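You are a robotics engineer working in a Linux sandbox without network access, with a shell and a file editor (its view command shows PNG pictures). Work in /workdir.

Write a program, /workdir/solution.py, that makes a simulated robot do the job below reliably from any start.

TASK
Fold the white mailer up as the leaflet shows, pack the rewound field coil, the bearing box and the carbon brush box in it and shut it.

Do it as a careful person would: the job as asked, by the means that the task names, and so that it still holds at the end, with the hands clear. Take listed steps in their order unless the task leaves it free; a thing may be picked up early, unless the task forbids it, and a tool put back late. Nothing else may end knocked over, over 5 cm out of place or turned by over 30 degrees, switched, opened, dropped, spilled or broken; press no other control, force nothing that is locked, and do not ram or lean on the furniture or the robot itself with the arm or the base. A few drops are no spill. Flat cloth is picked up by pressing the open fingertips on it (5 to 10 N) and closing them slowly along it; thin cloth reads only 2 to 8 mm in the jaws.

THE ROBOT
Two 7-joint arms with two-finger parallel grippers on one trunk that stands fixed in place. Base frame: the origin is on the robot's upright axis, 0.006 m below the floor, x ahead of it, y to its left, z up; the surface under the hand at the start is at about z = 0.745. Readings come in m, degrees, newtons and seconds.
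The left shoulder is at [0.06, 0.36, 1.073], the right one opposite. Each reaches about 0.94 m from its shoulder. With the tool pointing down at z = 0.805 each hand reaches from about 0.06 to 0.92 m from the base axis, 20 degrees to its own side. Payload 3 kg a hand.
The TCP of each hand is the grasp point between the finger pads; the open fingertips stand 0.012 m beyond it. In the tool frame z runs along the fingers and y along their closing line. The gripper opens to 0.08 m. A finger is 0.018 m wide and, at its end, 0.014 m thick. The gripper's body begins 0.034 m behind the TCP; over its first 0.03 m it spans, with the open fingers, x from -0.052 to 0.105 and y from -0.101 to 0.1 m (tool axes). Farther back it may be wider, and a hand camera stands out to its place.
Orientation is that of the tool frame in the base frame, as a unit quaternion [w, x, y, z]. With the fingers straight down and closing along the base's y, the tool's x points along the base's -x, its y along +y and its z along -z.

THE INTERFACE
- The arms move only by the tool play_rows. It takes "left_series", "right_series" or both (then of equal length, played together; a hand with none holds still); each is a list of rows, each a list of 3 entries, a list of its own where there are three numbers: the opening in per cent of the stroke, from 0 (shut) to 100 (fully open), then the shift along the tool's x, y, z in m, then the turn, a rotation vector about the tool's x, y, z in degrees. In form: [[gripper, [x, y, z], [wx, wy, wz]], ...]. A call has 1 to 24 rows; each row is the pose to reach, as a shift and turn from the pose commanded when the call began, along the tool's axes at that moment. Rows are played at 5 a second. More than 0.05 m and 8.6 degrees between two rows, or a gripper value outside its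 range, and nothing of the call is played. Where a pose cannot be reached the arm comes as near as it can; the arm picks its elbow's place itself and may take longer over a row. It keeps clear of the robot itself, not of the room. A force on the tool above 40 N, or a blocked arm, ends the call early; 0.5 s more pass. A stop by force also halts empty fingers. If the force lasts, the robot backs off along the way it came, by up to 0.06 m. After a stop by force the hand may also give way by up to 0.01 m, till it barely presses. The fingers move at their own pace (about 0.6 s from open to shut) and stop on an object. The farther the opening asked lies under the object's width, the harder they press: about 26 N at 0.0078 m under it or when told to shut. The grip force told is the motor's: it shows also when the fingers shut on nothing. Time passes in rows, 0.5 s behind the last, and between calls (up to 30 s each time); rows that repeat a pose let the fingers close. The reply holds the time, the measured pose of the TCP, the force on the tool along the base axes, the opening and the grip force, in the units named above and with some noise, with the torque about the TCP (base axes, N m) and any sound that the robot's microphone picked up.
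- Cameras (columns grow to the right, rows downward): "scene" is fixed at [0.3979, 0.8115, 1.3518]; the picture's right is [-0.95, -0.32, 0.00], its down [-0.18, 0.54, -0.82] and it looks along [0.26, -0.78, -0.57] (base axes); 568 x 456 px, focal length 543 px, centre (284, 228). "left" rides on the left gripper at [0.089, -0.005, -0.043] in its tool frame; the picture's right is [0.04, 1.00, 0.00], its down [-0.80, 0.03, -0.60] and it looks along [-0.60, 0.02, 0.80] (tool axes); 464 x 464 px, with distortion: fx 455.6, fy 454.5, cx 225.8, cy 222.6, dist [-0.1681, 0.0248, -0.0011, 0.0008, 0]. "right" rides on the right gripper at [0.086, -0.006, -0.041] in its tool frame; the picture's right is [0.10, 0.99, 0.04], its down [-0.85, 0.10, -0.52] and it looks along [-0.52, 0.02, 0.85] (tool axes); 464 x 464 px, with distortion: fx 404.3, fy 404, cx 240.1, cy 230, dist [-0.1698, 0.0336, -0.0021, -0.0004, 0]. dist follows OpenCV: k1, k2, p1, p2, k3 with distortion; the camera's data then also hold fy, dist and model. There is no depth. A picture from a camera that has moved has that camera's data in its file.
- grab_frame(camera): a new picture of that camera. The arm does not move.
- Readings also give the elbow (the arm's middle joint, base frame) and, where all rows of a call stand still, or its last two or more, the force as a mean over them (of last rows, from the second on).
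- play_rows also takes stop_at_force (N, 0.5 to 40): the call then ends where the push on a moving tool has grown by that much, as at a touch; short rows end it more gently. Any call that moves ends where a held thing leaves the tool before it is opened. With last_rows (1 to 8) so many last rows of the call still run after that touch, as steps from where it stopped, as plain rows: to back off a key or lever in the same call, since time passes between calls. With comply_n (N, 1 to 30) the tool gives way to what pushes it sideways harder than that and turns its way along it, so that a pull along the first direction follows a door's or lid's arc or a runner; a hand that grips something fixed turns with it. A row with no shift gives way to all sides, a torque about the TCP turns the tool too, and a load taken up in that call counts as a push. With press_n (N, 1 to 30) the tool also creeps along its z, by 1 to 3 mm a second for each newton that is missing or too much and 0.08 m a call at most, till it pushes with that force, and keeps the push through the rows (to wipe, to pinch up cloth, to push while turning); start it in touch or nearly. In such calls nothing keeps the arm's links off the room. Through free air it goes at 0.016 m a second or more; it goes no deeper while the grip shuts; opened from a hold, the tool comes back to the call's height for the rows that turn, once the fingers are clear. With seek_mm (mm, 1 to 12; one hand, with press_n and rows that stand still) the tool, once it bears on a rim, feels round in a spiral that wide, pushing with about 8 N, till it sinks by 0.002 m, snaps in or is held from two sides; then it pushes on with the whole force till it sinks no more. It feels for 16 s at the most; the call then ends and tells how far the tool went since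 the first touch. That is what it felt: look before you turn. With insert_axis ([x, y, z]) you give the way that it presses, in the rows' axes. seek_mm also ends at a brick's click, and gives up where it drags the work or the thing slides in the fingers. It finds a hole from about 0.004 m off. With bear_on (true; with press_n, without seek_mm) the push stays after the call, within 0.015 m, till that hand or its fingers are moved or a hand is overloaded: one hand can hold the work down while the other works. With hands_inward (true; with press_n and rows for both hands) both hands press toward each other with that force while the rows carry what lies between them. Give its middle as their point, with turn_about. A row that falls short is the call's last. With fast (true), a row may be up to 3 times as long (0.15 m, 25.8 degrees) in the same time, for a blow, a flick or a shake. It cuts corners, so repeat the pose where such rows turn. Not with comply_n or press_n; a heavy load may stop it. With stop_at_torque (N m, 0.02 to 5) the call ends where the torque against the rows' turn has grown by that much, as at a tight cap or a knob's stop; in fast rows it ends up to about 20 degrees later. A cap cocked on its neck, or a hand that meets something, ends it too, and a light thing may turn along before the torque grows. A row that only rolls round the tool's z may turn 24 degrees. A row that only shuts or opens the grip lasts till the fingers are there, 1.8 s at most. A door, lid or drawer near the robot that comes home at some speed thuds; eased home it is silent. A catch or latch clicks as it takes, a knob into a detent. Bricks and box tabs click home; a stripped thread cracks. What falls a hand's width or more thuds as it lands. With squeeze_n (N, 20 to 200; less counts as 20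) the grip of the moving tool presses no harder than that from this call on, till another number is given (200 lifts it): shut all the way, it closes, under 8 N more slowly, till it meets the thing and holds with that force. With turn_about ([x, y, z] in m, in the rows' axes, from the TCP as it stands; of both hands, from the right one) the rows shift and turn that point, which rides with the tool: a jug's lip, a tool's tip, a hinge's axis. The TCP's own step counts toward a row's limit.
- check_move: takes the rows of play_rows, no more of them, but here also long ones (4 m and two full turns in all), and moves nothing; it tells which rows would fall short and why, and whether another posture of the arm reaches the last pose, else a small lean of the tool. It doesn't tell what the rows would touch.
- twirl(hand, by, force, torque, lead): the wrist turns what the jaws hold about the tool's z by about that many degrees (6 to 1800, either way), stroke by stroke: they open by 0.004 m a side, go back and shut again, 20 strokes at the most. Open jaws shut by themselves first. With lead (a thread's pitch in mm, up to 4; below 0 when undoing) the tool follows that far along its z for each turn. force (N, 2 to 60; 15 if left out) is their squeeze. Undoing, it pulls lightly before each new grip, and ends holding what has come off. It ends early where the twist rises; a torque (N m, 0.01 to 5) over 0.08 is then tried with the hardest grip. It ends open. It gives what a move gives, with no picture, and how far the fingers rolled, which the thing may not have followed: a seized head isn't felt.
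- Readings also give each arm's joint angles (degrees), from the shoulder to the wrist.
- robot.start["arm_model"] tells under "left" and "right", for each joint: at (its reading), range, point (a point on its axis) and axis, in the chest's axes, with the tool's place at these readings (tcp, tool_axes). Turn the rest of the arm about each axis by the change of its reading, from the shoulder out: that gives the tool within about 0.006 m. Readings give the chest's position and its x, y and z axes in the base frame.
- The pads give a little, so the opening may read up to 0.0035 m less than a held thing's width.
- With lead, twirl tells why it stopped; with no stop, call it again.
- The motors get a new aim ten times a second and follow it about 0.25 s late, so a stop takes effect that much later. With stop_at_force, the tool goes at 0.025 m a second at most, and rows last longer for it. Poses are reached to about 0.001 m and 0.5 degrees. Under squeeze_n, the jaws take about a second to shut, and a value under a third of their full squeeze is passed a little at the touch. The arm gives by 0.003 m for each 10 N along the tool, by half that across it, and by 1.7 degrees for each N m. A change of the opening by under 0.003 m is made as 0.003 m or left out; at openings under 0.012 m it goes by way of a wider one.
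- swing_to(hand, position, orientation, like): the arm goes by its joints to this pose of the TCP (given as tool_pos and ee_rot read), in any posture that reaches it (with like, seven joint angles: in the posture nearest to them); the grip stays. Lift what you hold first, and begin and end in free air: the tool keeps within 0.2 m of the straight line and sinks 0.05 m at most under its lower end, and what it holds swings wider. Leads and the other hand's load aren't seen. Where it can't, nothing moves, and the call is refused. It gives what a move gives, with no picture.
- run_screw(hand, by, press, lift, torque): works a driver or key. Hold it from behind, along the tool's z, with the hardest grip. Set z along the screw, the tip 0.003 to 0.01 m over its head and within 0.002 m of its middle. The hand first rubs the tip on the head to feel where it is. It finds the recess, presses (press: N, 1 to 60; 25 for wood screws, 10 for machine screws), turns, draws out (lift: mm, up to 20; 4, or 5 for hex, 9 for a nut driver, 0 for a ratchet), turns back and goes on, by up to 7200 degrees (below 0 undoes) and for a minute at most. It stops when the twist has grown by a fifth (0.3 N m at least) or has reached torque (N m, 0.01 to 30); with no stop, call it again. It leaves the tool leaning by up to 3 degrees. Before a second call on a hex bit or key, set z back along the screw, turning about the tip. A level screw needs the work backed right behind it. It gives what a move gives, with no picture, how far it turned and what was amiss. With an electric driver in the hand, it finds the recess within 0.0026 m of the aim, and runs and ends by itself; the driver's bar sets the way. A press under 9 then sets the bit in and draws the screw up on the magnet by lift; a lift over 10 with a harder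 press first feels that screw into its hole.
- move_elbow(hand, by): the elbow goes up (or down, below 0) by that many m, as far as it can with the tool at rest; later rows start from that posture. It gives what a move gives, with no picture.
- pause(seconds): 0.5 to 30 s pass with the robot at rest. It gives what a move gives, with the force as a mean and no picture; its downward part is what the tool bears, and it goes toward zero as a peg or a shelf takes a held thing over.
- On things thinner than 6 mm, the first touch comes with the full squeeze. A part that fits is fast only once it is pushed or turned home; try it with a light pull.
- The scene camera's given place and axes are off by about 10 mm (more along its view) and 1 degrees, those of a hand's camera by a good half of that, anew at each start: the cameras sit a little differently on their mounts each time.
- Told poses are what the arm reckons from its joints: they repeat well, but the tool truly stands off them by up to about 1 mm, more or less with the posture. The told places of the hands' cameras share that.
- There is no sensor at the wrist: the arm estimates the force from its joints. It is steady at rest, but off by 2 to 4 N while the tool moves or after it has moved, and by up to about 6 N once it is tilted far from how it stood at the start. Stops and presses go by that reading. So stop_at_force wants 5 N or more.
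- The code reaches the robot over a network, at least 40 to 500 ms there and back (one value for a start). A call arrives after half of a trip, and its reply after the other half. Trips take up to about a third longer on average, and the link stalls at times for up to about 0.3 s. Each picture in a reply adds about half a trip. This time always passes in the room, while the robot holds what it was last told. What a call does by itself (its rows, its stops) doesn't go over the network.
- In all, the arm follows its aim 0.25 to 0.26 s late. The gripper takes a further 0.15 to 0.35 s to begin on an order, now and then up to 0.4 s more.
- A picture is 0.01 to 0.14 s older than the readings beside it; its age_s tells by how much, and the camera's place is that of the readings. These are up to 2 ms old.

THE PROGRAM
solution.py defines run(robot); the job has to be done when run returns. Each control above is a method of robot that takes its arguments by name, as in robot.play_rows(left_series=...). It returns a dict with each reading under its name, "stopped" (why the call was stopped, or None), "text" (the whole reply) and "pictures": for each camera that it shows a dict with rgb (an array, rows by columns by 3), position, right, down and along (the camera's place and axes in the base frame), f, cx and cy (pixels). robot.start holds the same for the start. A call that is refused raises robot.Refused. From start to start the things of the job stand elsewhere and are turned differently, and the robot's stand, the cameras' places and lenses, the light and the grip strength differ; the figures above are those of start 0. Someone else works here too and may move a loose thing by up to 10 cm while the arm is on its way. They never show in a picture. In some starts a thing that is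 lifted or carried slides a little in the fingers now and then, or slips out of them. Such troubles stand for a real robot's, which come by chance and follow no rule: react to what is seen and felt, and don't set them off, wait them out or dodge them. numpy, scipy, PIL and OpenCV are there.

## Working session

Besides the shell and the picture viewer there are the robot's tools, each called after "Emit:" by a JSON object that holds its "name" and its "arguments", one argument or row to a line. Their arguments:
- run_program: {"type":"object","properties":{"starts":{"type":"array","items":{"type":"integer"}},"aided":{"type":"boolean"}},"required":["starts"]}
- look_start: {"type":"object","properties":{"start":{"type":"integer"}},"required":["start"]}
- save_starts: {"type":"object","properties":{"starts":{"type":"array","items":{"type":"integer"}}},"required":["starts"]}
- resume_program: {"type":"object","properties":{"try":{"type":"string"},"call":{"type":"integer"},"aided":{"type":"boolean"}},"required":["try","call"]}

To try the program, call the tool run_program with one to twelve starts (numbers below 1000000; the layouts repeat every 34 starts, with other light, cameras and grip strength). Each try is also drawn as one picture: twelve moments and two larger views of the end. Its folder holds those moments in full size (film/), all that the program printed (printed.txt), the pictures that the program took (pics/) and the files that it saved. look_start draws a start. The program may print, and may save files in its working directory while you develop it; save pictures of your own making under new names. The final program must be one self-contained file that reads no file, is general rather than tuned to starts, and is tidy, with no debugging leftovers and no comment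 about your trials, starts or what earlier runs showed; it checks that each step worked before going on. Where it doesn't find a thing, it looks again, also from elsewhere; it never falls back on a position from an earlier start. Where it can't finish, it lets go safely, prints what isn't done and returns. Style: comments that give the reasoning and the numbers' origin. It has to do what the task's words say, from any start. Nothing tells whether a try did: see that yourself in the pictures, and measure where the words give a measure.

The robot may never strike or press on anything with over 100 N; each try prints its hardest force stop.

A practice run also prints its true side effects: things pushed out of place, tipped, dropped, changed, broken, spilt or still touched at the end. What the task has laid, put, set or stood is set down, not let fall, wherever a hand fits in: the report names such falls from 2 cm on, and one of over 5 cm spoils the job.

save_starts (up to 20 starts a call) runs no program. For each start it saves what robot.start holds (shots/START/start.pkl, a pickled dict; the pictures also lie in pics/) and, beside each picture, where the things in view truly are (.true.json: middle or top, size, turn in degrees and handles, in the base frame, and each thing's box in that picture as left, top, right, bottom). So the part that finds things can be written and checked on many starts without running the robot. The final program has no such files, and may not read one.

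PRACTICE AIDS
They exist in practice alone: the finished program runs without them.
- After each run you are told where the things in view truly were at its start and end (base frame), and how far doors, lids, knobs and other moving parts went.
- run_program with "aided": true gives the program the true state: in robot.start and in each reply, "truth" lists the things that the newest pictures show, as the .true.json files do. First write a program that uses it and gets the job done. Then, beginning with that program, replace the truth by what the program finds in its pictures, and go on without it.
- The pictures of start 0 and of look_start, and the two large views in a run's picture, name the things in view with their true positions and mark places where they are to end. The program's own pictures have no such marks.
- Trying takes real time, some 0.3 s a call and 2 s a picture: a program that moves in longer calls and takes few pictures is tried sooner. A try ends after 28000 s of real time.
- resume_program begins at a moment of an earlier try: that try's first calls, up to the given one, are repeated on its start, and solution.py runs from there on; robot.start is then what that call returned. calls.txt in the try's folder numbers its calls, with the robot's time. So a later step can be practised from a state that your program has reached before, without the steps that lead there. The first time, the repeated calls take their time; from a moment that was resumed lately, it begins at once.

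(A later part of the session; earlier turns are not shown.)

View /workdir/tmp/m0.png

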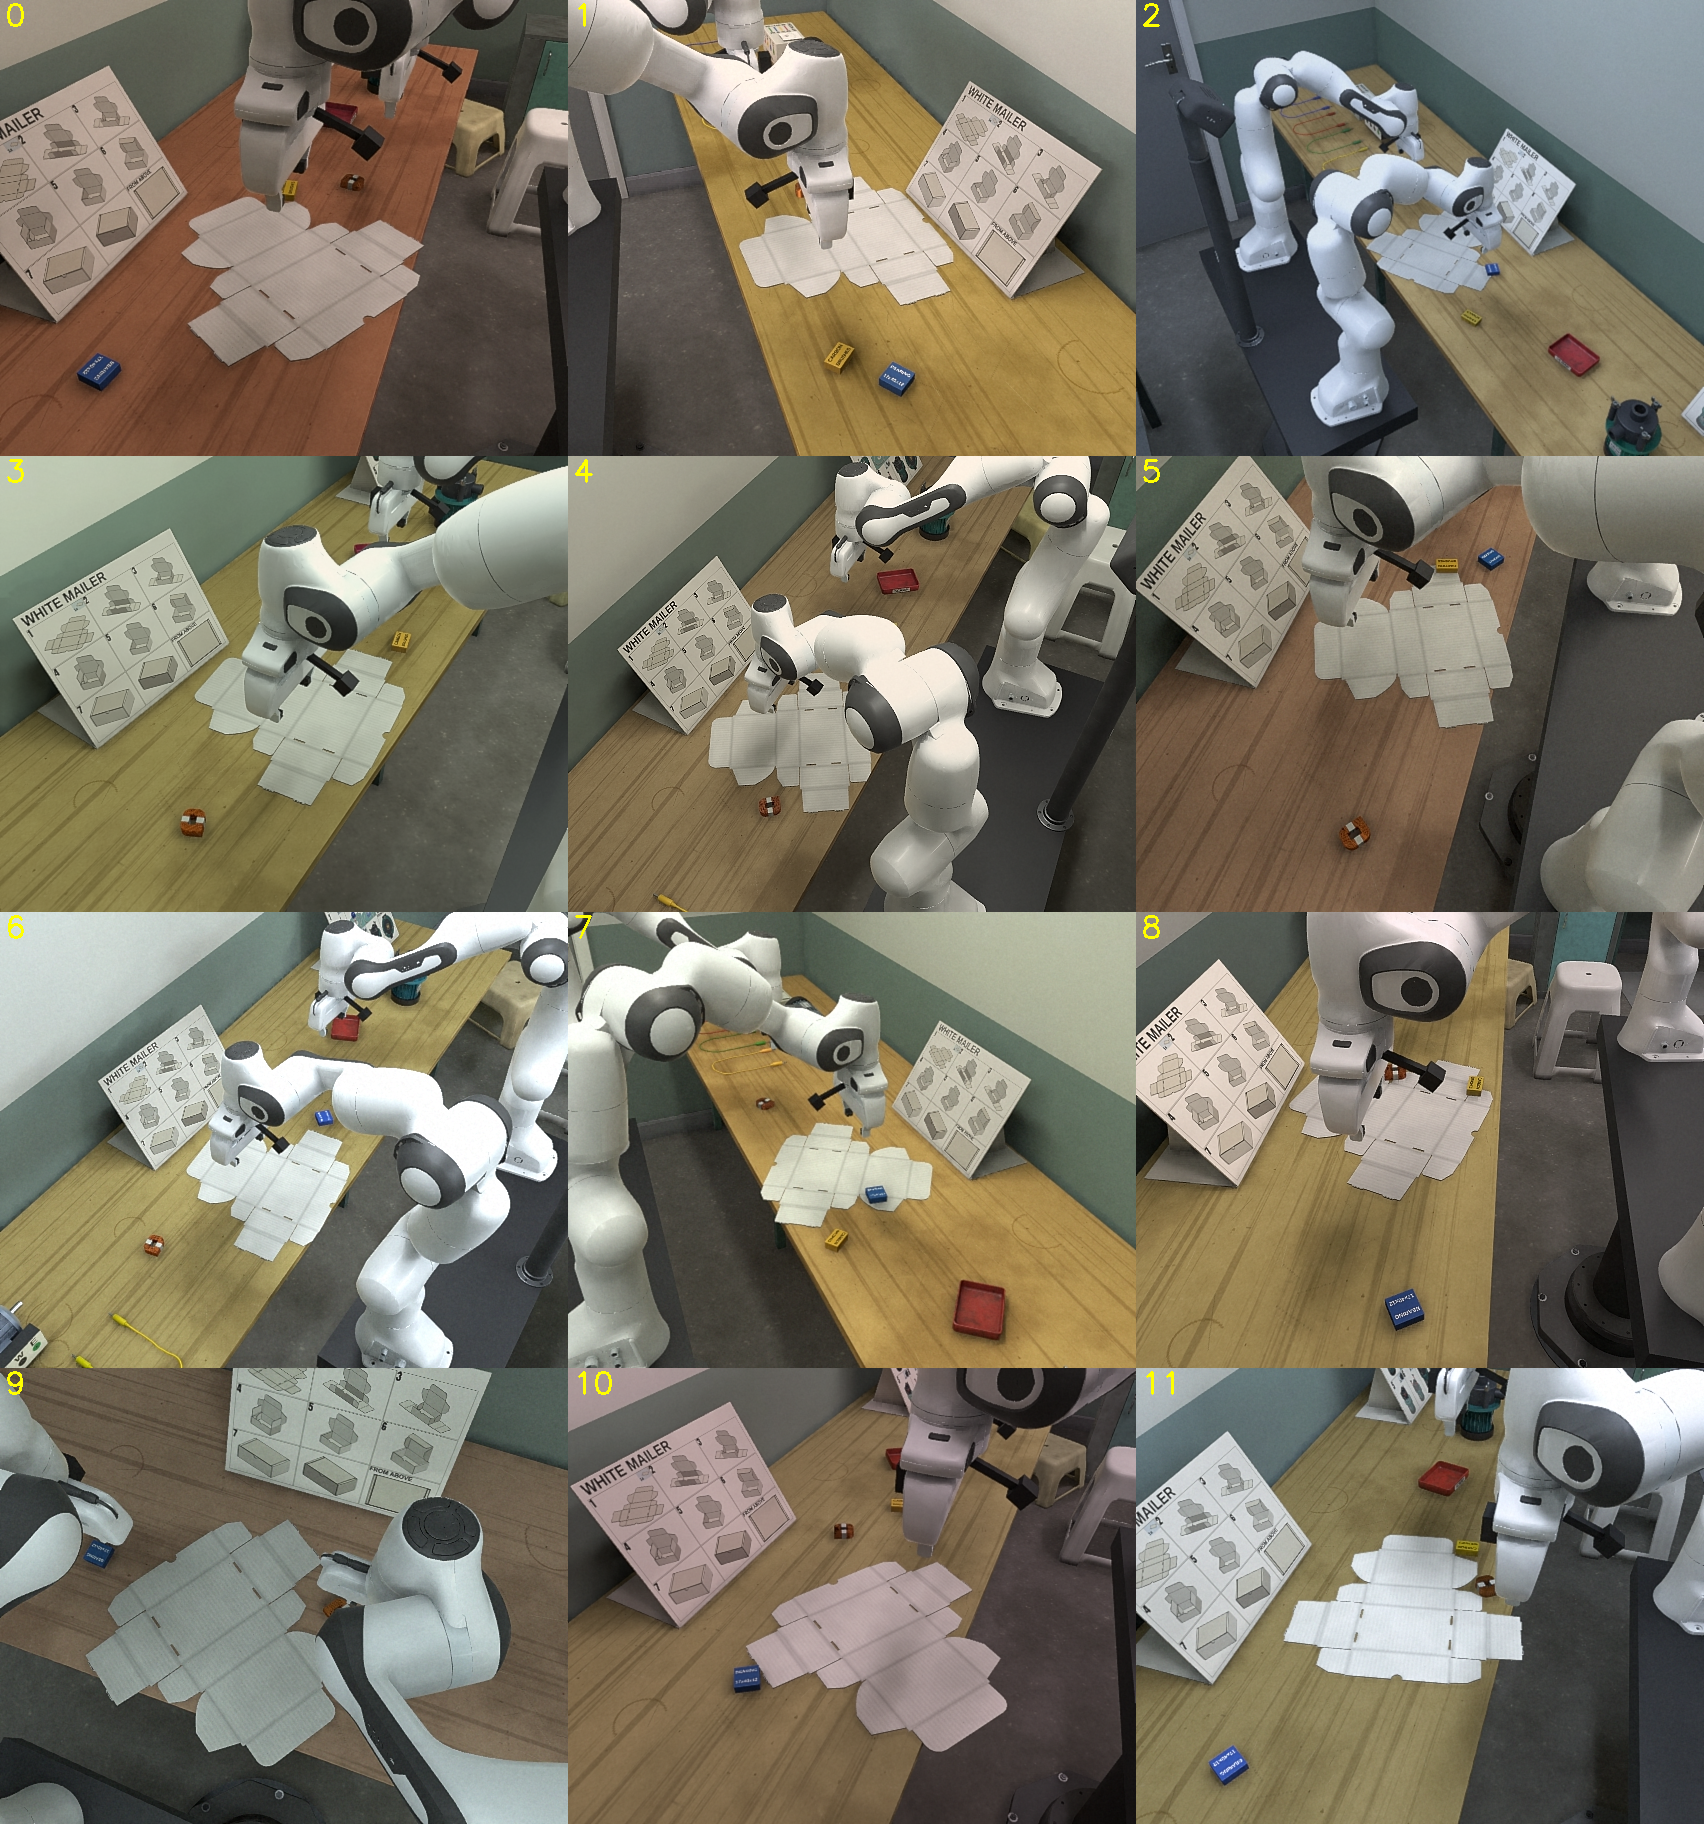

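View /workdir/tmp/m1.png

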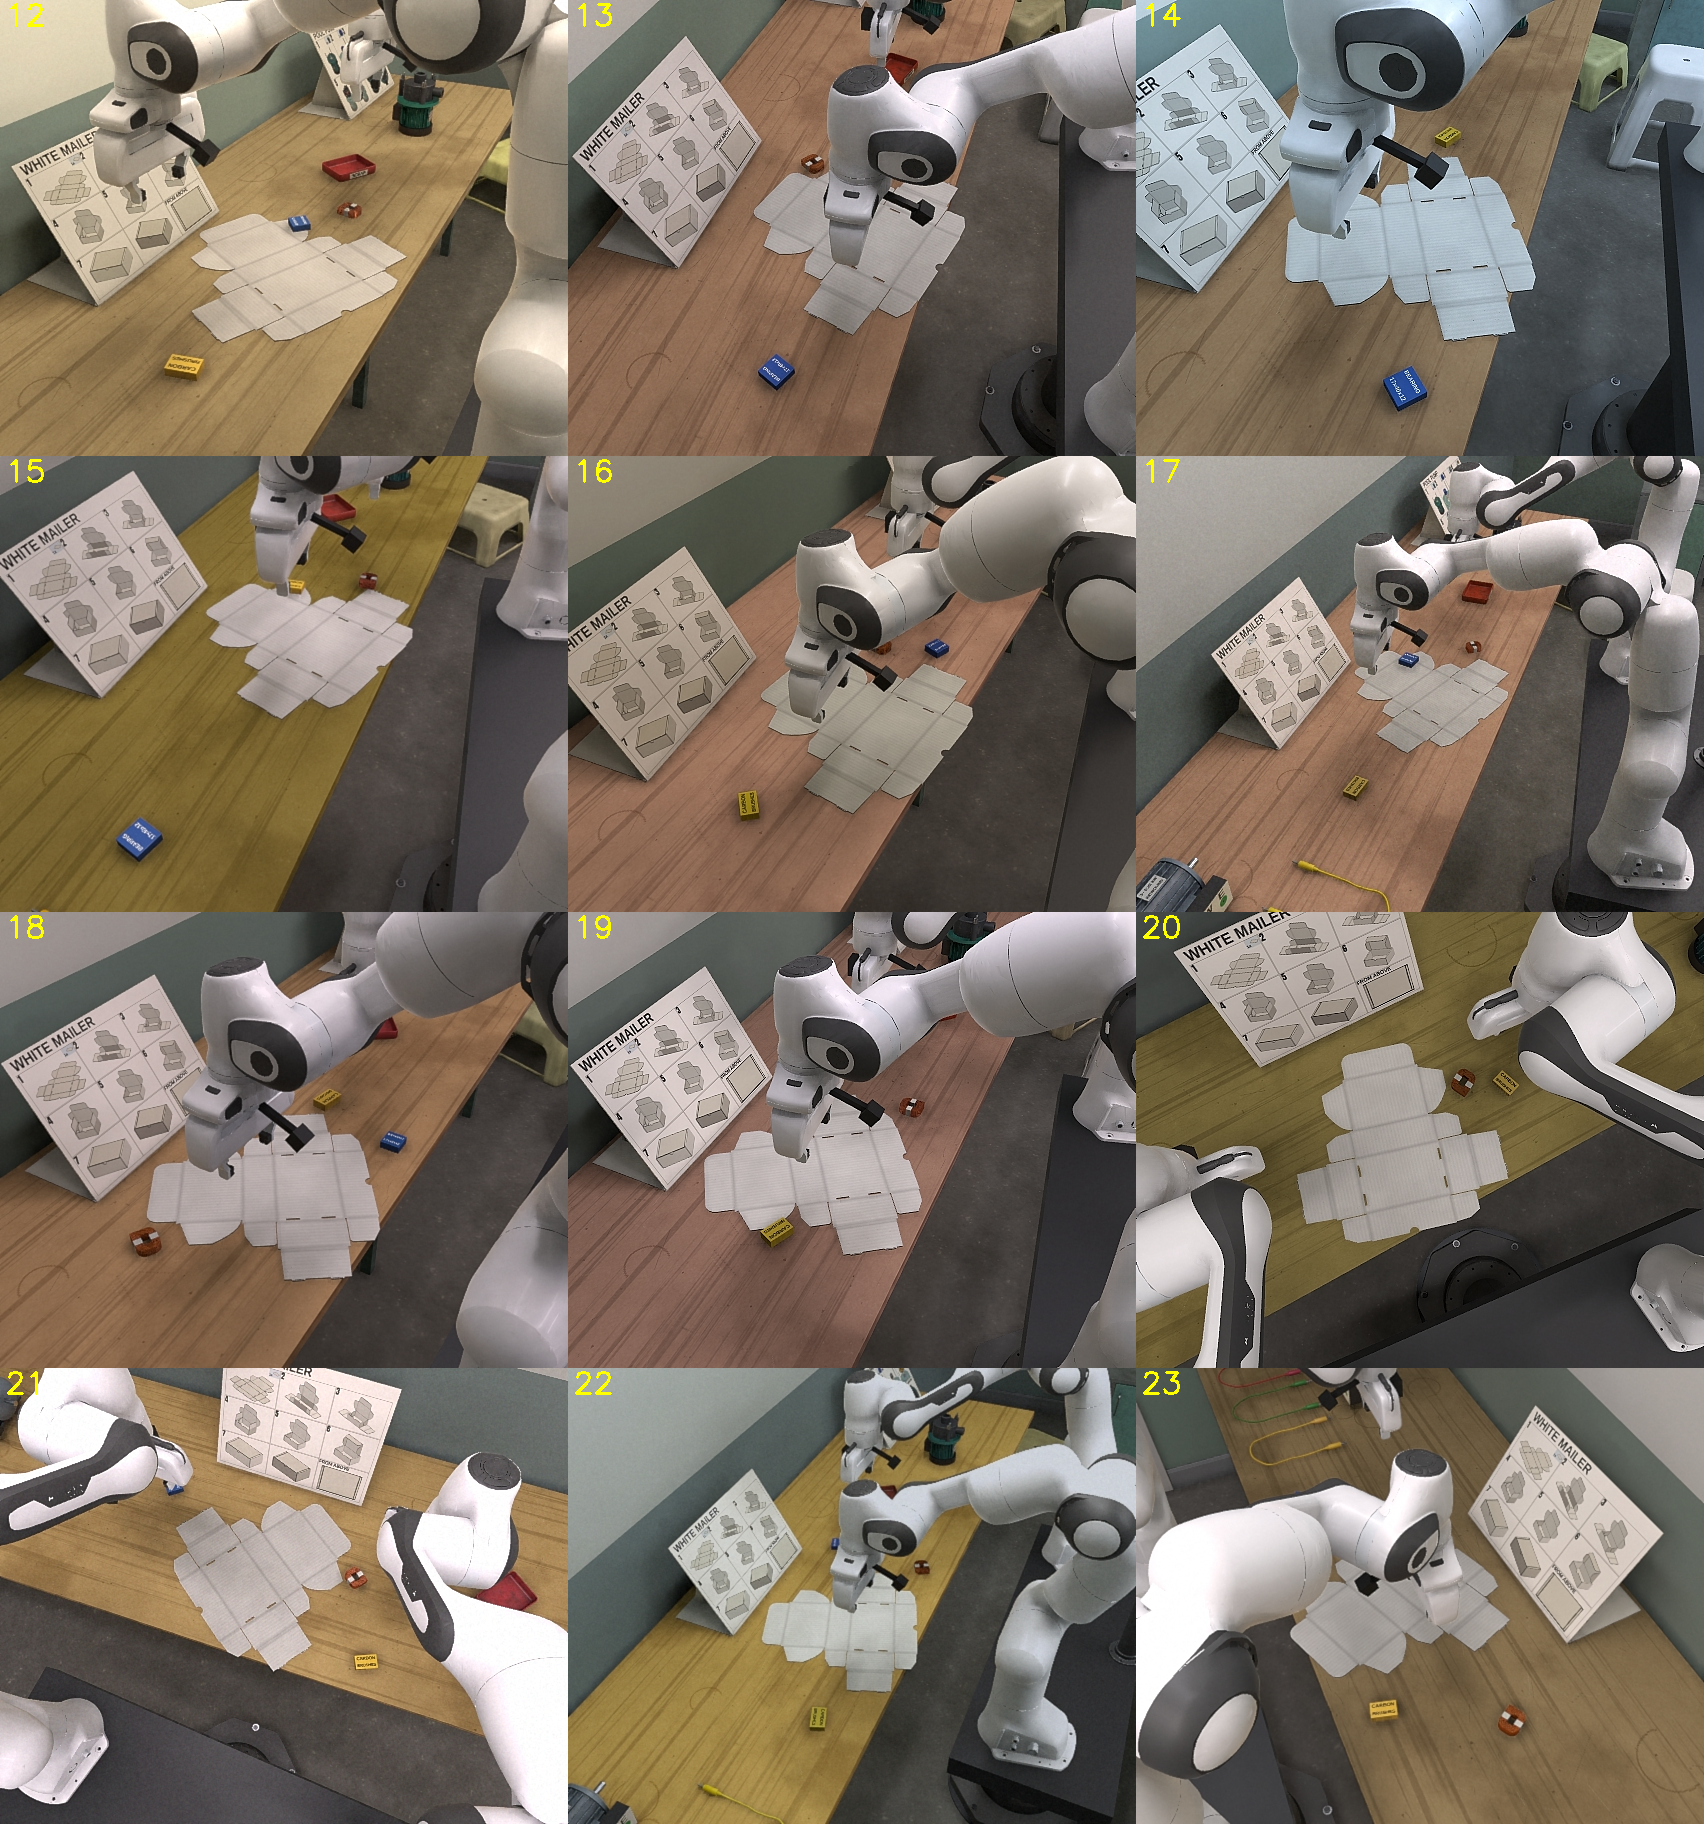

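```bash
cd /workdir && cat > tmp/tab.py <<'E'
import json,numpy as np,pickle
for i in range(24):
    T={}
    for c in ('scene','left','right'):
        for t in json.load(open(f'shots/{i}/pics/000_{c}.true.json'))['things']: T[t['name']]=t
    m=T['white mailer']
    s=pickle.load(open(f'shots/{i}/start.pkl','rb'))
    print(i,m['centre'],m['size'],m['yaw'],T['white mailer inside']['size'],'|',*[(n[:4],T[n]['centre'][:2],T[n]['size'],T[n]['tilt']) for n in ('rewound field coil','bearing box','carbon brush box') if n in T])
names=set()
for i in range(24):
    for c in ('scene','left','right'):
        for t in json.load(open(f'shots/{i}/pics/000_{c}.true.json'))['things']: names.add(t['name'])
print(names)
for i in (0,9,20):
    T={}
    for c in ('scene','left','right'):
        for t in json.load(open(f'shots/{i}/pics/000_{c}.true.json'))['things']: T[t['name']]=t
    m=T['white mailer']; a=np.radians(m['yaw']); R=np.array([[np.cos(a),np.sin(a),0],[-np.sin(a),np.cos(a),0],[0,0,1]])
    f=lambda p:np.round(R@(np.array(p)-m['centre'])*1000).astype(int)[:2].tolist()
    print(i,m['size'])
    for n,t in sorted(T.items()):
        if 'pivot' in t: print('  ',n,'c',f(t['centre']),'p',f(t['pivot']),'h',[f(h) for h in t.get('handles',[])],t['shut_open'])
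        if 'top' in t: print('  ',n,f(t['top']),t['size'])
E
python3 tmp/tab.py
```

```text
0 [0.568, 0.105, 0.747] [0.196, 0.123, 0.003] -121.0 [0.152, 0.096] | ('rewo', [0.58, -0.238], [0.046, 0.039, 0.019], 0) ('bear', [0.807, 0.404], [0.043, 0.043, 0.016], 0) ('carb', [0.709, -0.158], [0.06, 0.037, 0.017], 0)
1 [0.734, 0.108, 0.744] [0.196, 0.123, 0.003] 97.0 [0.152, 0.096] | ('rewo', [0.611, 0.308], [0.051, 0.043, 0.019], 0) ('bear', [0.642, -0.301], [0.045, 0.045, 0.018], 0) ('carb', [0.559, -0.231], [0.052, 0.032, 0.017], 0)
2 [0.499, 0.012, 0.75] [0.196, 0.123, 0.003] -59.0 [0.152, 0.096] | ('rewo', [0.597, 0.431], [0.051, 0.043, 0.019], 0) ('bear', [0.655, -0.156], [0.043, 0.043, 0.018], 0) ('carb', [0.469, -0.304], [0.057, 0.035, 0.018], 0)
3 [0.573, 0.029, 0.738] [0.196, 0.123, 0.003] -86.0 [0.152, 0.096] | ('rewo', [0.665, 0.396], [0.048, 0.04, 0.019], 0) ('bear', [0.654, -0.335], [0.044, 0.044, 0.016], 0) ('carb', [0.542, -0.275], [0.057, 0.035, 0.017], 0)
4 [0.463, 0.027, 0.736] [0.196, 0.123, 0.003] -60.0 [0.152, 0.096] | ('rewo', [0.479, 0.279], [0.052, 0.044, 0.018], 0) ('bear', [0.574, -0.281], [0.049, 0.049, 0.017], 0) ('carb', [0.467, -0.427], [0.057, 0.035, 0.019], 0)
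5 [0.415, -0.077, 0.743] [0.196, 0.123, 0.003] -65.0 [0.152, 0.096] | ('rewo', [0.454, 0.406], [0.05, 0.042, 0.017], 0) ('bear', [0.374, -0.344], [0.048, 0.048, 0.018], 0) ('carb', [0.474, -0.284], [0.053, 0.033, 0.017], 0)
6 [0.477, 0.139, 0.749] [0.196, 0.123, 0.003] -81.0 [0.152, 0.096] | ('rewo', [0.66, 0.495], [0.05, 0.042, 0.018], 0) ('bear', [0.551, -0.143], [0.045, 0.045, 0.018], 0) ('carb', [0.547, -0.302], [0.052, 0.032, 0.018], 0)
7 [0.584, 0.042, 0.74] [0.196, 0.123, 0.003] -122.0 [0.152, 0.096] | ('rewo', [0.544, 0.424], [0.05, 0.042, 0.017], 0) ('bear', [0.677, -0.129], [0.045, 0.045, 0.018], 0) ('carb', [0.524, -0.247], [0.053, 0.033, 0.019], 0)
8 [0.574, 0.043, 0.734] [0.196, 0.123, 0.003] -103.0 [0.152, 0.096] | ('rewo', [0.67, -0.11], [0.053, 0.044, 0.017], 0) ('bear', [0.513, 0.492], [0.046, 0.046, 0.018], 0) ('carb', [0.474, -0.086], [0.055, 0.034, 0.018], 0)
9 [0.511, 0.266, 0.734] [0.196, 0.123, 0.003] 149.0 [0.152, 0.096] | ('rewo', [0.594, 0.032], [0.05, 0.042, 0.018], 0) ('bear', [0.528, 0.502], [0.042, 0.042, 0.016], 0) ('carb', [0.627, -0.132], [0.051, 0.031, 0.019], 0)
10 [0.647, 0.041, 0.749] [0.196, 0.123, 0.003] 54.0 [0.152, 0.096] | ('rewo', [0.789, -0.207], [0.047, 0.04, 0.018], 0) ('bear', [0.786, 0.26], [0.042, 0.042, 0.017], 0) ('carb', [0.69, -0.367], [0.057, 0.035, 0.018], 0)
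11 [0.613, -0.105, 0.751] [0.196, 0.123, 0.003] -169.0 [0.152, 0.096] | ('rewo', [0.479, -0.269], [0.05, 0.042, 0.018], 0) ('bear', [0.788, 0.255], [0.043, 0.043, 0.017], 0) ('carb', [0.547, -0.383], [0.051, 0.032, 0.017], 0)
12 [0.532, 0.004, 0.742] [0.196, 0.123, 0.003] -114.0 [0.152, 0.096] | ('rewo', [0.575, -0.302], [0.05, 0.042, 0.017], 0) ('bear', [0.649, -0.182], [0.042, 0.042, 0.016], 0) ('carb', [0.589, 0.324], [0.057, 0.035, 0.018], 0)
13 [0.528, 0.072, 0.743] [0.196, 0.123, 0.003] -109.0 [0.152, 0.096] | ('rewo', [0.743, -0.128], [0.048, 0.04, 0.018], 0) ('bear', [0.663, 0.416], [0.046, 0.046, 0.018], 0) ('carb', [0.598, -0.215], [0.059, 0.037, 0.018], 0)
14 [0.563, 0.042, 0.748] [0.196, 0.123, 0.003] -65.0 [0.152, 0.096] | ('rewo', [0.783, -0.068], [0.049, 0.041, 0.019], 0) ('bear', [0.547, 0.369], [0.046, 0.046, 0.016], 0) ('carb', [0.647, -0.248], [0.055, 0.034, 0.017], 0)
15 [0.457, -0.124, 0.745] [0.196, 0.123, 0.003] -112.0 [0.152, 0.096] | ('rewo', [0.429, -0.381], [0.047, 0.04, 0.018], 4) ('bear', [0.613, 0.41], [0.048, 0.048, 0.016], 0) ('carb', [0.596, -0.305], [0.051, 0.032, 0.017], 0)
16 [0.526, -0.056, 0.734] [0.196, 0.123, 0.003] -102.0 [0.152, 0.096] | ('rewo', [0.652, -0.312], [0.05, 0.042, 0.018], 0) ('bear', [0.522, -0.354], [0.042, 0.042, 0.018], 0) ('carb', [0.698, 0.24], [0.053, 0.033, 0.017], 0)
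17 [0.546, -0.037, 0.749] [0.196, 0.123, 0.003] -116.0 [0.152, 0.096] | ('rewo', [0.524, -0.319], [0.048, 0.04, 0.017], 0) ('bear', [0.701, -0.191], [0.046, 0.046, 0.017], 0) ('carb', [0.682, 0.349], [0.059, 0.036, 0.018], 0)
18 [0.523, 0.087, 0.75] [0.196, 0.123, 0.003] -52.0 [0.152, 0.096] | ('rewo', [0.671, 0.373], [0.052, 0.044, 0.017], 0) ('bear', [0.441, -0.117], [0.042, 0.042, 0.017], 0) ('carb', [0.637, -0.172], [0.057, 0.036, 0.019], 0)
19 [0.563, -0.016, 0.743] [0.196, 0.123, 0.003] -61.0 [0.152, 0.096] | ('rewo', [0.487, -0.231], [0.051, 0.043, 0.019], 0) ('bear', [0.752, -0.269], [0.042, 0.042, 0.016], 0) ('carb', [0.632, 0.206], [0.053, 0.033, 0.019], 0)
20 [0.485, 0.092, 0.736] [0.196, 0.123, 0.003] -100.0 [0.152, 0.096] | ('rewo', [0.63, -0.118], [0.054, 0.045, 0.017], 0) ('bear', [0.573, 0.459], [0.044, 0.044, 0.018], 0) ('carb', [0.59, -0.205], [0.052, 0.032, 0.018], 0)
21 [0.529, 0.145, 0.751] [0.196, 0.123, 0.003] -123.0 [0.152, 0.096] | ('rewo', [0.653, -0.119], [0.05, 0.042, 0.018], 0) ('bear', [0.718, 0.428], [0.043, 0.043, 0.018], 0) ('carb', [0.46, -0.213], [0.052, 0.032, 0.017], 0)
22 [0.492, 0.17, 0.733] [0.196, 0.123, 0.003] -69.0 [0.152, 0.096] | ('rewo', [0.451, -0.122], [0.051, 0.043, 0.017], 0) ('bear', [0.737, -0.124], [0.042, 0.042, 0.016], 0) ('carb', [0.484, 0.518], [0.058, 0.036, 0.017], 0)
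23 [0.564, 0.174, 0.751] [0.196, 0.123, 0.003] 113.0 [0.152, 0.096] | ('rewo', [0.597, -0.23], [0.05, 0.042, 0.018], 0) ('carb', [0.38, -0.117], [0.051, 0.031, 0.018], 0)
{'white mailer inside', 'white mailer right inner wall', 'white mailer', 'white mailer right wall top', 'white mailer left front ear', 'white mailer right lid wing', 'white mailer right outer wall', 'white mailer left lid wing', 'white mailer right front ear', 'white mailer tuck flap', 'white mailer back wall', 'white mailer front wall', 'scrap tray', 'white mailer lid', 'white mailer left back ear', 'rewound field coil', 'white mailer right back ear', 'white mailer left inner wall', 'white mailer left outer wall', 'white mailer left wall top', 'carbon brush box', 'bearing box'}
0 [0.196, 0.123, 0.003]
   white mailer front wall c [0, -92] p [-1, -61] h [] [90.0, 0.0]
   white mailer inside [0, 4] [0.152, 0.096]
   white mailer left front ear c [-123, -91] p [-95, -94] h [[-145, -87]] [90.0, 0.0]
   white mailer left inner wall c [-199, 1] p [-168, 0] h [[-222, 1]] [90.0, 0.0]
   white mailer left outer wall c [-130, 1] p [-98, 0] h [] [90.0, 0.0]
   white mailer left wall top c [-165, 1] p [-162, 1] h [] [90.0, 0.0]
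   white mailer right back ear c [123, 91] p [95, 94] h [[144, 88]] [90.0, 0.0]
   white mailer right front ear c [121, -92] p [95, -94] h [[144, -88]] [90.0, 0.0]
   white mailer right inner wall c [199, -1] p [168, 0] h [[222, -1]] [90.0, 0.0]
   white mailer right lid wing c [110, 185] p [87, 183] h [[133, 198]] [90.0, 0.0]
   white mailer right outer wall c [130, 0] p [98, 0] h [] [90.0, 0.0]
   white mailer right wall top c [165, 0] p [161, 0] h [] [90.0, 0.0]
9 [0.196, 0.123, 0.003]
   white mailer back wall c [1, 93] p [1, 61] h [] [90.0, 0.0]
   white mailer front wall c [0, -93] p [0, -62] h [] [90.0, 0.0]
   white mailer inside [0, 4] [0.152, 0.096]
   white mailer left back ear c [-122, 92] p [-94, 94] h [[-144, 88]] [90.0, 0.0]
   white mailer left inner wall c [-199, 1] p [-168, 0] h [[-222, 1]] [90.0, 0.0]
   white mailer left lid wing c [-109, 185] p [-86, 183] h [[-131, 199]] [90.0, 0.0]
   white mailer left outer wall c [-130, 0] p [-98, 0] h [] [90.0, 0.0]
   white mailer left wall top c [-165, 0] p [-162, 1] h [] [90.0, 0.0]
   white mailer lid c [1, 184] p [1, 124] h [] [90.0, 0.0]
   white mailer right front ear c [122, -92] p [94, -95] h [[144, -88]] [90.0, 0.0]
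   white mailer right outer wall c [130, -1] p [98, 0] h [] [90.0, 0.0]
   white mailer tuck flap c [2, 272] p [2, 244] h [[2, 292]] [90.0, 0.0]
20 [0.196, 0.123, 0.003]
   white mailer inside [0, 4] [0.152, 0.096]
   white mailer left back ear c [-122, 92] p [-95, 94] h [[-145, 88]] [90.0, 0.0]
   white mailer left front ear c [-122, -92] p [-95, -94] h [[-144, -87]] [90.0, 0.0]
   white mailer left inner wall c [-199, 0] p [-168, 1] h [[-222, 0]] [90.0, 0.0]
   white mailer left lid wing c [-110, 186] p [-86, 183] h [[-133, 199]] [90.0, 0.0]
   white mailer left outer wall c [-130, 0] p [-98, 0] h [] [90.0, 0.0]
   white mailer left wall top c [-165, 0] p [-161, 0] h [] [90.0, 0.0]
   white mailer right back ear c [123, 92] p [95, 94] h [[145, 88]] [90.0, 0.0]
   white mailer right inner wall c [199, 0] p [169, 0] h [[222, 0]] [90.0, 0.0]
   white mailer right lid wing c [111, 185] p [88, 183] h [[134, 198]] [90.0, 0.0]
   white mailer right outer wall c [130, 0] p [98, 0] h [] [90.0, 0.0]
   white mailer right wall top c [166, 0] p [161, 0] h [] [90.0, 0.0]
```

```bash
cd /workdir && cat > solution.py <<'E'
import numpy as np, os, sys
from scipy.spatial.transform import Rotation as Rot
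def quat(R):
    q=Rot.from_matrix(R).as_quat(); return [q[3],q[0],q[1],q[2]]
def look(robot,hand,cam,target,down):
    st=robot.start; pic=st['pictures'][hand]
    q=st[hand+'_ee_rot']; R0=Rot.from_quat([q[1],q[2],q[3],q[0]]).as_matrix(); p0=np.array(st[hand+'_tool_pos'])
    C=R0.T@np.array([pic['right'],pic['down'],pic['along']]).T; c=R0.T@(pic['position']-p0)
    a=np.array(target,float)-cam; a/=np.linalg.norm(a); d=np.array(down,float); d-=a*(a@d); d/=np.linalg.norm(d)
    W=np.array([np.cross(d,a),d,a]).T; R=W@C.T; p=cam-R@c
    try:
        r=robot.swing_to(hand=hand,position=list(p),orientation=quat(R)); print(r['text'])
        r=robot.grab_frame(camera=hand); print(r['text'], list(r))
    except robot.Refused as e: print('refused',e)
def run(robot):
    print(os.getcwd(), os.listdir('.'), dir(robot))
    look(robot,'left',np.array([.57,.105,1.15]),[.57,.105,.745],[1,0,0])
    look(robot,'left',np.array([.72,.0,1.15]),[.72,.0,.745],[1,0,0])
    look(robot,'left',np.array([.62,.1,1.1]),[.98,.1,.88],[0,0,1])
    look(robot,'left',np.array([.78,.18,1.05]),[1.02,.18,.94],[0,0,1])
    look(robot,'left',np.array([.78,.06,1.05]),[1.02,.06,.94],[0,0,1])
    look(robot,'left',np.array([.74,.18,0.96]),[.97,.18,.82],[0,0,1])
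    look(robot,'left',np.array([.74,.06,0.96]),[.97,.06,.82],[0,0,1])
    r=robot.play_rows(right_series=[[0,[0,0,0],[0,0,0]]]*3); print(r['text'],list(r),list(r['pictures']))
    print(r.get('truth'))
    r=robot.check_move(right_series=[[0,[0,0,0.1],[0,0,0]],[0,[-.9,0,0.1],[0,0,0]]]); print(r)
E
```

```text
(no output)
```

Emit:
{"name": "run_program", "arguments": {
  "starts": [0],
  "aided": true
}}

```text
start 0: the program ran to its end; ended at 19 s after 15 calls; force stops 0; side effects: none; picture: runs/003_start0/film.png
truly, at the start (base frame, m): white mailer middle [0.568, 0.105, 0.747], turned -121.0 degrees; rewound field coil middle [0.58, -0.238, 0.755], turned 170.0 degrees; white mailer inside top [0.572, 0.103, 0.748], turned -121.0 degrees; bearing box middle [0.807, 0.404, 0.754], turned 81.0 degrees; carbon brush box middle [0.709, -0.158, 0.754], turned -80.0 degrees; white mailer right inner wall middle [0.465, -0.065, 0.747], turned to 0.0 degrees (shut 90.0, open 0.0); white mailer right wall top middle [0.483, -0.036, 0.747], turned to 0.0 degrees (shut 90.0, open 0.0); white mailer right back ear middle [0.583, -0.047, 0.747], turned to 0.0 degrees (shut 90.0, open 0.0); white mailer right outer wall middle [0.501, -0.006, 0.747], turned to 0.0 degrees (shut 90.0, open 0.0); white mailer left front ear middle [0.553, 0.257, 0.747], turned to -0.0 degrees (shut 90.0, open 0.0); white mailer right lid wing middle [0.67, -0.085, 0.747], turned to 0.0 degrees (shut 90.0, open 0.0); white mailer left outer wall middle [0.636, 0.216, 0.747], turned to 0.0 degrees (shut 90.0, open 0.0); white mailer left wall top middle [0.654, 0.246, 0.747], turned to 0.0 degrees (shut 90.0, open 0.0); white mailer left inner wall middle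 [0.671, 0.275, 0.747], turned to 0.0 degrees (shut 90.0, open 0.0); white mailer front wall middle [0.489, 0.153, 0.747], turned to 0.0 degrees (shut 90.0, open 0.0); white mailer right front ear middle [0.427, 0.048, 0.747], turned to -0.0 degrees (shut 90.0, open 0.0)
truly, at the end (base frame, m): white mailer middle [0.568, 0.105, 0.747], turned -121.0 degrees; rewound field coil middle [0.58, -0.238, 0.755], turned 170.0 degrees; white mailer inside top [0.572, 0.103, 0.748], turned -121.0 degrees; bearing box middle [0.807, 0.404, 0.754], turned 81.0 degrees; carbon brush box middle [0.709, -0.158, 0.754], turned -80.0 degrees; white mailer left lid wing middle [0.784, 0.103, 0.747], turned to 0.0 degrees (shut 90.0, open 0.0); mailer leaflet middle [1.017, 0.125, 0.878], turned -92.0 degrees; white mailer tuck flap middle [0.801, -0.036, 0.747], turned to -0.0 degrees (shut 90.0, open 0.0); white mailer lid middle [0.726, 0.009, 0.747], turned to -0.0 degrees (shut 90.0, open 0.0); white mailer right inner wall middle [0.465, -0.065, 0.747], turned to 0.0 degrees (shut 90.0, open 0.0); white mailer left back ear middle [0.71, 0.162, 0.747], turned to 0.0 degrees (shut 90.0, open 0.0); white mailer right wall top middle [0.483, -0.036, 0.747], turned to 0.0 degrees (shut 90.0, open 0.0); white mailer right back ear middle [0.583, -0.047, 0.747], turned to 0.0 degrees (shut 90.0, open 0.0); white mailer back wall middle [0.648, 0.057, 0.747], turned to -0.0 degrees (shut 90.0, open 0.0); white mailer right outer wall middle [0.501, -0.006, 0.747], turned to 0.0 degrees (shut 90.0, open 0.0); white mailer right lid wing middle [0.67, -0.085, 0.747], turned to 0.0 degrees (shut 90.0, open 0.0)
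truly, parts that move: white mailer right inner wall turns from 90 (shut) to 0 (open) degrees: 0 at the start, 0 to 0 on the way, 0 at the end; white mailer right wall top turns from 90 (shut) to 0 (open) degrees: 0 at the start, 0 to 0 on the way, 0 at the end; white mailer right back ear turns from 90 (shut) to 0 (open) degrees: 0 at the start, 0 to 0 on the way, 0 at the end; white mailer right outer wall turns from 90 (shut) to 0 (open) degrees: 0 at the start, 0 to 0 on the way, 0 at the end; white mailer left front ear turns from 90 (shut) to 0 (open) degrees: -0 at the start, -0 to -0 on the way, -0 at the end; white mailer right lid wing turns from 90 (shut) to 0 (open) degrees: 0 at the start, 0 to 0 on the way, 0 at the end; white mailer left outer wall turns from 90 (shut) to 0 (open) degrees: 0 at the start, 0 to 0 on the way, 0 at the end; white mailer left wall top turns from 90 (shut) to 0 (open) degrees: 0 at the start, 0 to 0 on the way, 0 at the end
43, 0.043, 0.016], 'yaw': 81.0, 'tilt': 0, 'foot_top_z': [0.745, 0.762]}, {'name': 'carbon brush box', 'centre': [0.709, -0.158, 0.754], 'size': [0.06, 0.037, 0.017], 'yaw': -80.0, 'tilt': 0, 'foot_top_z': [0.745, 0.762]}, {'name': 'white mailer left lid wing', 'centre': [0.784, 0.103, 0.747], 'handles': [[0.807, 0.116, 0.747]], 'moves': 'turns', 'axis': [0.86, -0.52, 0.0], 'pivot': [0.77, 0.085, 0.747], 'now': 0.0, 'shut_open': [90.0, 0.0]}, {'name': 'mailer leaflet', 'centre': [1.017, 0.125, 0.878], 'size': [0.42, 0.193, 0.265], 'yaw': -92.0, 'tilt': 0, 'foot_top_z': [0.745, 1.011]}, {'name': 'white mailer tuck flap', 'centre': [0.801, -0.036, 0.747], 'handles': [[0.818, -0.046, 0.747]], 'moves': 'turns', 'axis': [-0.52, -0.86, 0.0], 'pivot': [0.777, -0.021, 0.747], 'now': -0.0, 'shut_open': [90.0, 0.0]},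 {'name': 'white mailer lid', 'centre': [0.726, 0.009, 0.747], 'moves': 'turns', 'axis': [-0.52, -0.86, 0.0], 'pivot': [0.675, 0.041, 0.747], 'now': -0.0, 'shut_open': [90.0, 0.0]}, {'name': 'white mailer right inner wall', 'centre': [0.465, -0.065, 0.747], 'handles': [[0.453, -0.085, 0.747]], 'moves': 'turns', 'axis': [-0.86, 0.52, 0.0], 'pivot': [0.481, -0.039, 0.747], 'now': 0.0, 'shut_open': [90.0, 0.0]}, {'name': 'white mailer left back ear', 'centre': [0.71, 0.162, 0.747], 'handles': [[0.718, 0.183, 0.747]], 'moves': 'turns', 'axis': [0.86, -0.52, 0.0], 'pivot': [0.698, 0.138, 0.747], 'now': 0.0, 'shut_open': [90.0, 0.0]}, {'name': 'white mailer right wall top', 'centre': [0.483, -0.036, 0.747], 'moves': 'turns', 'axis': [-0.86, 0.52, 0.0], 'pivot': [0.485, -0.033, 0.747], 'now': 0.0, 'shut_open': [90.0, 0.0]}, {'name': 'white mailer right back ear', 'centre': [0.583, -0.047, 0.747], 'handles': [[0.569, -0.064, 0.747]], 'moves': 'turns', 'axis': [-0.86, 0.52, 0.0], 'pivot': [0.599, -0.025, 0.747], 'now': 0.0, 'shut_open': [90.0, 0.0]}, {'name': 'white mailer back wall', 'centre': [0.648, 0.057, 0.747], 'moves': 'turns', 'axis': [-0.52, -0.86, 0.0], 'pivot': [0.621, 0.073, 0.747], 'now': -0.0, 'shut_open': [90.0, 0.0]}, {'name': 'white mailer right outer wall', 'centre': [0.501, -0.006, 0.747], 'moves': 'turns', 'axis': [-0.86, 0.52, 0.0], 'pivot': [0.517, 0.021, 0.747], 'now': 0.0, 'shut_open': [90.0, 0.0]}, {'name': 'white mailer right lid wing', 'centre': [0.67, -0.085, 0.747], 'handles': [[0.669, -0.111, 0.747]], 'moves': 'turns', 'axis': [-0.86, 0.52, 0.0], 'pivot': [0.68, -0.064, 0.747], 'now': 0.0, 'shut_open': [90.0, 0.0]}], 'pictures': {}}
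```

```bash
cd /workdir && ls -R runs | head -60; cat runs/003_start0/calls.txt; cut -c1-600 runs/003_start0/printed.txt | head -50; cut -c1-700 runs/003_start0/printed.txt | tail -26
```

```text
runs:
003_start0

runs/003_start0:
calls.txt
film
film.png
pics
printed.txt
solution.py

runs/003_start0/film:
00_0s.png
01_0s.png
02_6s.png
03_6s.png
04_6s.png
05_13s.png
06_13s.png
07_18s.png
08_18s.png
09_18s.png
10_19s.png
11_19s.png

runs/003_start0/pics:
000_left.json
000_left.png
000_right.json
000_right.png
000_scene.json
000_scene.png
002_left.json
002_left.png
006_left.json
006_left.png
008_left.json
008_left.png
010_left.json
010_left.png
013_left.json
013_left.png
015_left.json
015_left.png
1 2.7 s swing_to
2 2.9 s grab_frame
3 6.0 s swing_to
4 6.3 s grab_frame
5 8.3 s swing_to
6 8.6 s grab_frame
7 10.4 s swing_to
8 10.6 s grab_frame
9 13.0 s swing_to
10 13.2 s grab_frame
11 15.6 s swing_to
12 15.9 s grab_frame
13 18.2 s play_rows
14 18.5 s check_move
/workdir/runs/003_start0 ['.link', 'solution.py', 'printed.txt', 'pics'] ['Refused', '__class__', '__copy__', '__deepcopy__', '__delattr__', '__dict__', '__dir__', '__doc__', '__eq__', '__firstlineno__', '__format__', '__ge__', '__getattr__', '__getattribute__', '__getstate__', '__gt__', '__hash__', '__init__', '__init_subclass__', '__le__', '__lt__', '__module__', '__ne__', '__new__', '__reduce__', '__reduce_ex__', '__repr__', '__setattr__', '__sizeof__', '__static_attributes__', '__str__', '__subclasshook__', '__weakref__', '_answer', '_n', 'start']
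time_s: 2.7
left_tool_pos: [0.6155, 0.1067, 1.0617]
left_ee_rot: [-0.316, 0.018, 0.949, -0.003]
left_wrist_force: [-1.6, 1.7, -0.1]
left_ft_torque: [-0.06, -0.15, 0.07]
left_gripper_width: 0.0801
left_gripper_force: 0.2
left_joint angles: [16.7, 38.3, 5.1, 63.1, 10.2, 113.2, 20.6]
left_elbow: [0.3069, 0.278, 1.27]
right_tool_pos: [0.5059, -0.1699, 0.984]
right_ee_rot: [0.0, 0.0, 1.0, 0.0]
right_wrist_force: [0.5, 0.1, 0.2]
right_ft_torque: [-0.01, 0.02, -0.02]
right_gripper_width: 0.0801
right_gripper_force: 0.2
right_joint angles: [18.3, -4.0, 4.8, 137.2, 0.5, 46.8, 22.8]
right_elbow: [0.1148, -0.3351, 1.394]
chest position: [0.0, 0.0003, 1.073]
chest axes: [[1.0, -0.0001, 0.0], [0.0001, 1.0, 0.0], [0.0, 0.0, 1.0]]
taken ['stopped', 'text', 'taken', 'truth', 'pictures']
refused it found no way there; nothing moved
time_s: 6.0
left_tool_pos: [0.7189, 0.1023, 1.0931]
left_ee_rot: [0.187, 0.018, 0.982, 0.005]
left_wrist_force: [0.3, 1.5, -0.2]
left_ft_torque: [-0.24, -0.03, -0.19]
left_gripper_width: 0.0801
left_gripper_force: 0.0
left_joint angles: [23.7, 17.3, -1.1, 98.4, -11.4, 44.8, 27.3]
left_elbow: [0.2191, 0.2919, 1.3501]
right_tool_pos: [0.506, -0.1698, 0.9838]
right_ee_rot: [0.0, 0.0, 1.0, 0.0]
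right_wrist_force: [0.2, -0.3, -0.2]
right_ft_torque: [0.03, 0.02, 0.0]
right_gripper_width: 0.0801
right_gripper_force: 0.1
right_joint angles: [18.3, -4.0, 4.8, 137.2, 0.5, 46.8, 22.8]
right_elbow: [0.1148, -0.3351, 1.394]
chest position: [0.0001, 0.0003, 1.073]
chest axes: [[1.0, 0.0, -0.0001], [0.0, 1.0, 0.0], [0.0001, 0.0, 1.0]]
taken ['stopped', 'text', 'taken', 'truth', 'pictures']
time_s: 8.3
left_tool_pos: [0.8794, 0.1818, 1.054]
left_ee_rot: [0.245, 0.016, 0.969, 0.005]
left_wrist_force: [0.3, -1.2, 0.5]
left_ft_torque: [0.09, -0.17, 0.18]
left_gripper_width: 0.0801
left_gripper_force: 0.2
left_joint angles: [16.3, 43.0, -4.8, 66.9, -4.8, 42.8, 14.4]
chest axes: [[1.0, 0.0, 0.0], [0.0, 1.0, 0.0], [0.0, 0.0, 1.0]]
taken ['stopped', 'text', 'taken', 'truth', 'pictures']
time_s: 18.2
left_tool_pos: [0.8385, 0.0632, 0.9529]
left_ee_rot: [0.189, 0.018, 0.982, 0.007]
left_wrist_force: [0.6, 0.9, 1.4]
left_mean force: [0.55, 1.02, 1.14]
left_ft_torque: [-0.19, 0.01, 0.11]
left_gripper_width: 0.0801
left_gripper_force: 0.0
left_joint angles: [29.6, 51.7, -11.8, 64.5, 0.4, 44.5, 21.4]
left_elbow: [0.3278, 0.2279, 1.2059]
right_tool_pos: [0.5061, -0.1699, 0.984]
right_ee_rot: [0.0, 0.0, 1.0, 0.0]
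right_wrist_force: [0.0, 0.5, 0.2]
right_mean force: [-0.11, 0.55, 0.2]
right_ft_torque: [-0.14, 0.04, -0.02]
right_gripper_width: 0.0
right_gripper_force: 20.6
right_joint angles: [18.3, -4.0, 4.8, 137.1, 0.5, 46.8, 22.7]
right_elbow: [0.1148, -0.3351, 1.394]
right joints allow a turn about the tool's z of: [90.0, -230.0]
chest position: [0.0, 0.0003, 1.073]
chest axes: [[1.0, 0.0, 0.0], [0.0, 1.0, 0.0], [0.0, 0.0, 1.0]] ['stopped', 'text', 'time_s', 'left_tool_pos', 'left_ee_rot', 'left_wrist_force', 'left_mean force', 'left_ft_torque', 'left_gripper_width', 'left_gripper_force', 'left_joint angles', 'left_elbow', 'right_tool_pos', 'right_ee_rot', 'right_wrist_force', 'right_mean force', 'right_ft_torque', 'right_gripper_width', 'right_gripper_force', 'right_joint angles', 'right_elbow', "right joints allow a turn about the tool's z of", 'chest position', 'chest axes', 'truth', 'pictures'] []
[{'name': 'white mailer', 'centre': [0.568, 0.105, 0.747], 'size': [0.196, 0.123, 0.003], 'yaw': -121.0, 'tilt': 0, 'foot_top_z': [0.745, 0.748]}, {'name': 'rewound field coil', 'centre': [0.58, -0.238, 0.755], 'size': [0.046, 0.039, 0.019], 'yaw': 170.0, 'tilt': 0, 'foot_top_z': [0.745, 0.764]}, {'name': 'white mailer inside', 'top': [0.572, 0.103, 0.748], 'size': [0.152, 0.096], 'yaw': -121.0}, {'name': 'bearing box', 'centre': [0.807, 0.404, 0.754], 'size': [0.043, 0.043, 0.016], 'yaw': 81.0, 'tilt': 0, 'foot_top_z': [0.745, 0.762]}, {'name': 'carbon brush box', 'centre': [0.709, -0.158, 0.754], 'size': [0.06, 0.037, 0.017], 'yaw': -80.0, 'tilt': 0, 'foot_top_z': [0.745, 0.762]}, {'name':
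{'stopped': None, 'text': 'right hand would fall short: row 2 (row 2: the arm is stretched; short by 0.562 m and 0.0 degrees; no clear posture reaches the last pose from here)', 'right hand would fall short': 'row 2 (row 2: the arm is stretched; short by 0.562 m and 0.0 degrees; no clear posture reaches the last pose from here)', 'truth': [{'name': 'white mailer', 'centre': [0.568, 0.105, 0.747], 'size': [0.196, 0.123, 0.003], 'yaw': -121.0, 'tilt': 0, 'foot_top_z': [0.745, 0.748]}, {'name': 'rewound field coil', 'centre': [0.58, -0.238, 0.755], 'size': [0.046, 0.039, 0.019], 'yaw': 170.0, 'tilt': 0, 'foot_top_z': [0.745, 0.764]}, {'name': 'white mailer inside', 'top': [0.572, 0.103, 0.748],
```

View /workdir/runs/003_start0/film.png

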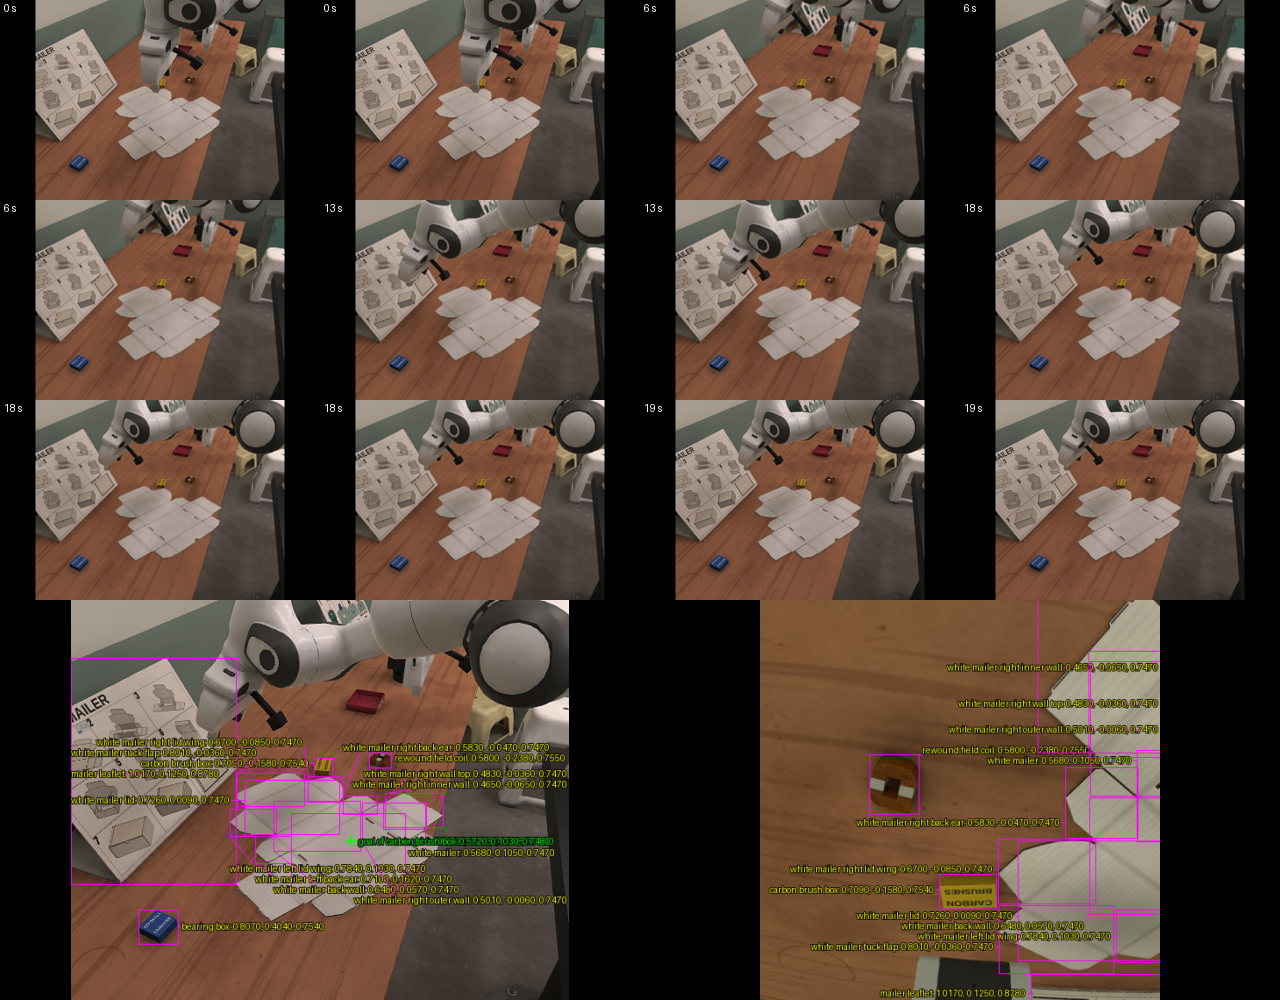

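```bash
cd /workdir && python3 -c "
import cv2,numpy as np
d='runs/003_start0/pics/'
f=lambda n:cv2.resize(cv2.imread(d+n+'_left.png')[::-1,::-1],None,fx=1.8,fy=1.8,interpolation=cv2.INTER_CUBIC)
cv2.imwrite('tmp/a.png',np.vstack([np.hstack([f('008'),f('010')]),np.hstack([f('013'),f('015')])]))
cv2.imwrite('tmp/b.png',np.hstack([f('002'),f('006')]))
"
```

```text
(no output)
```

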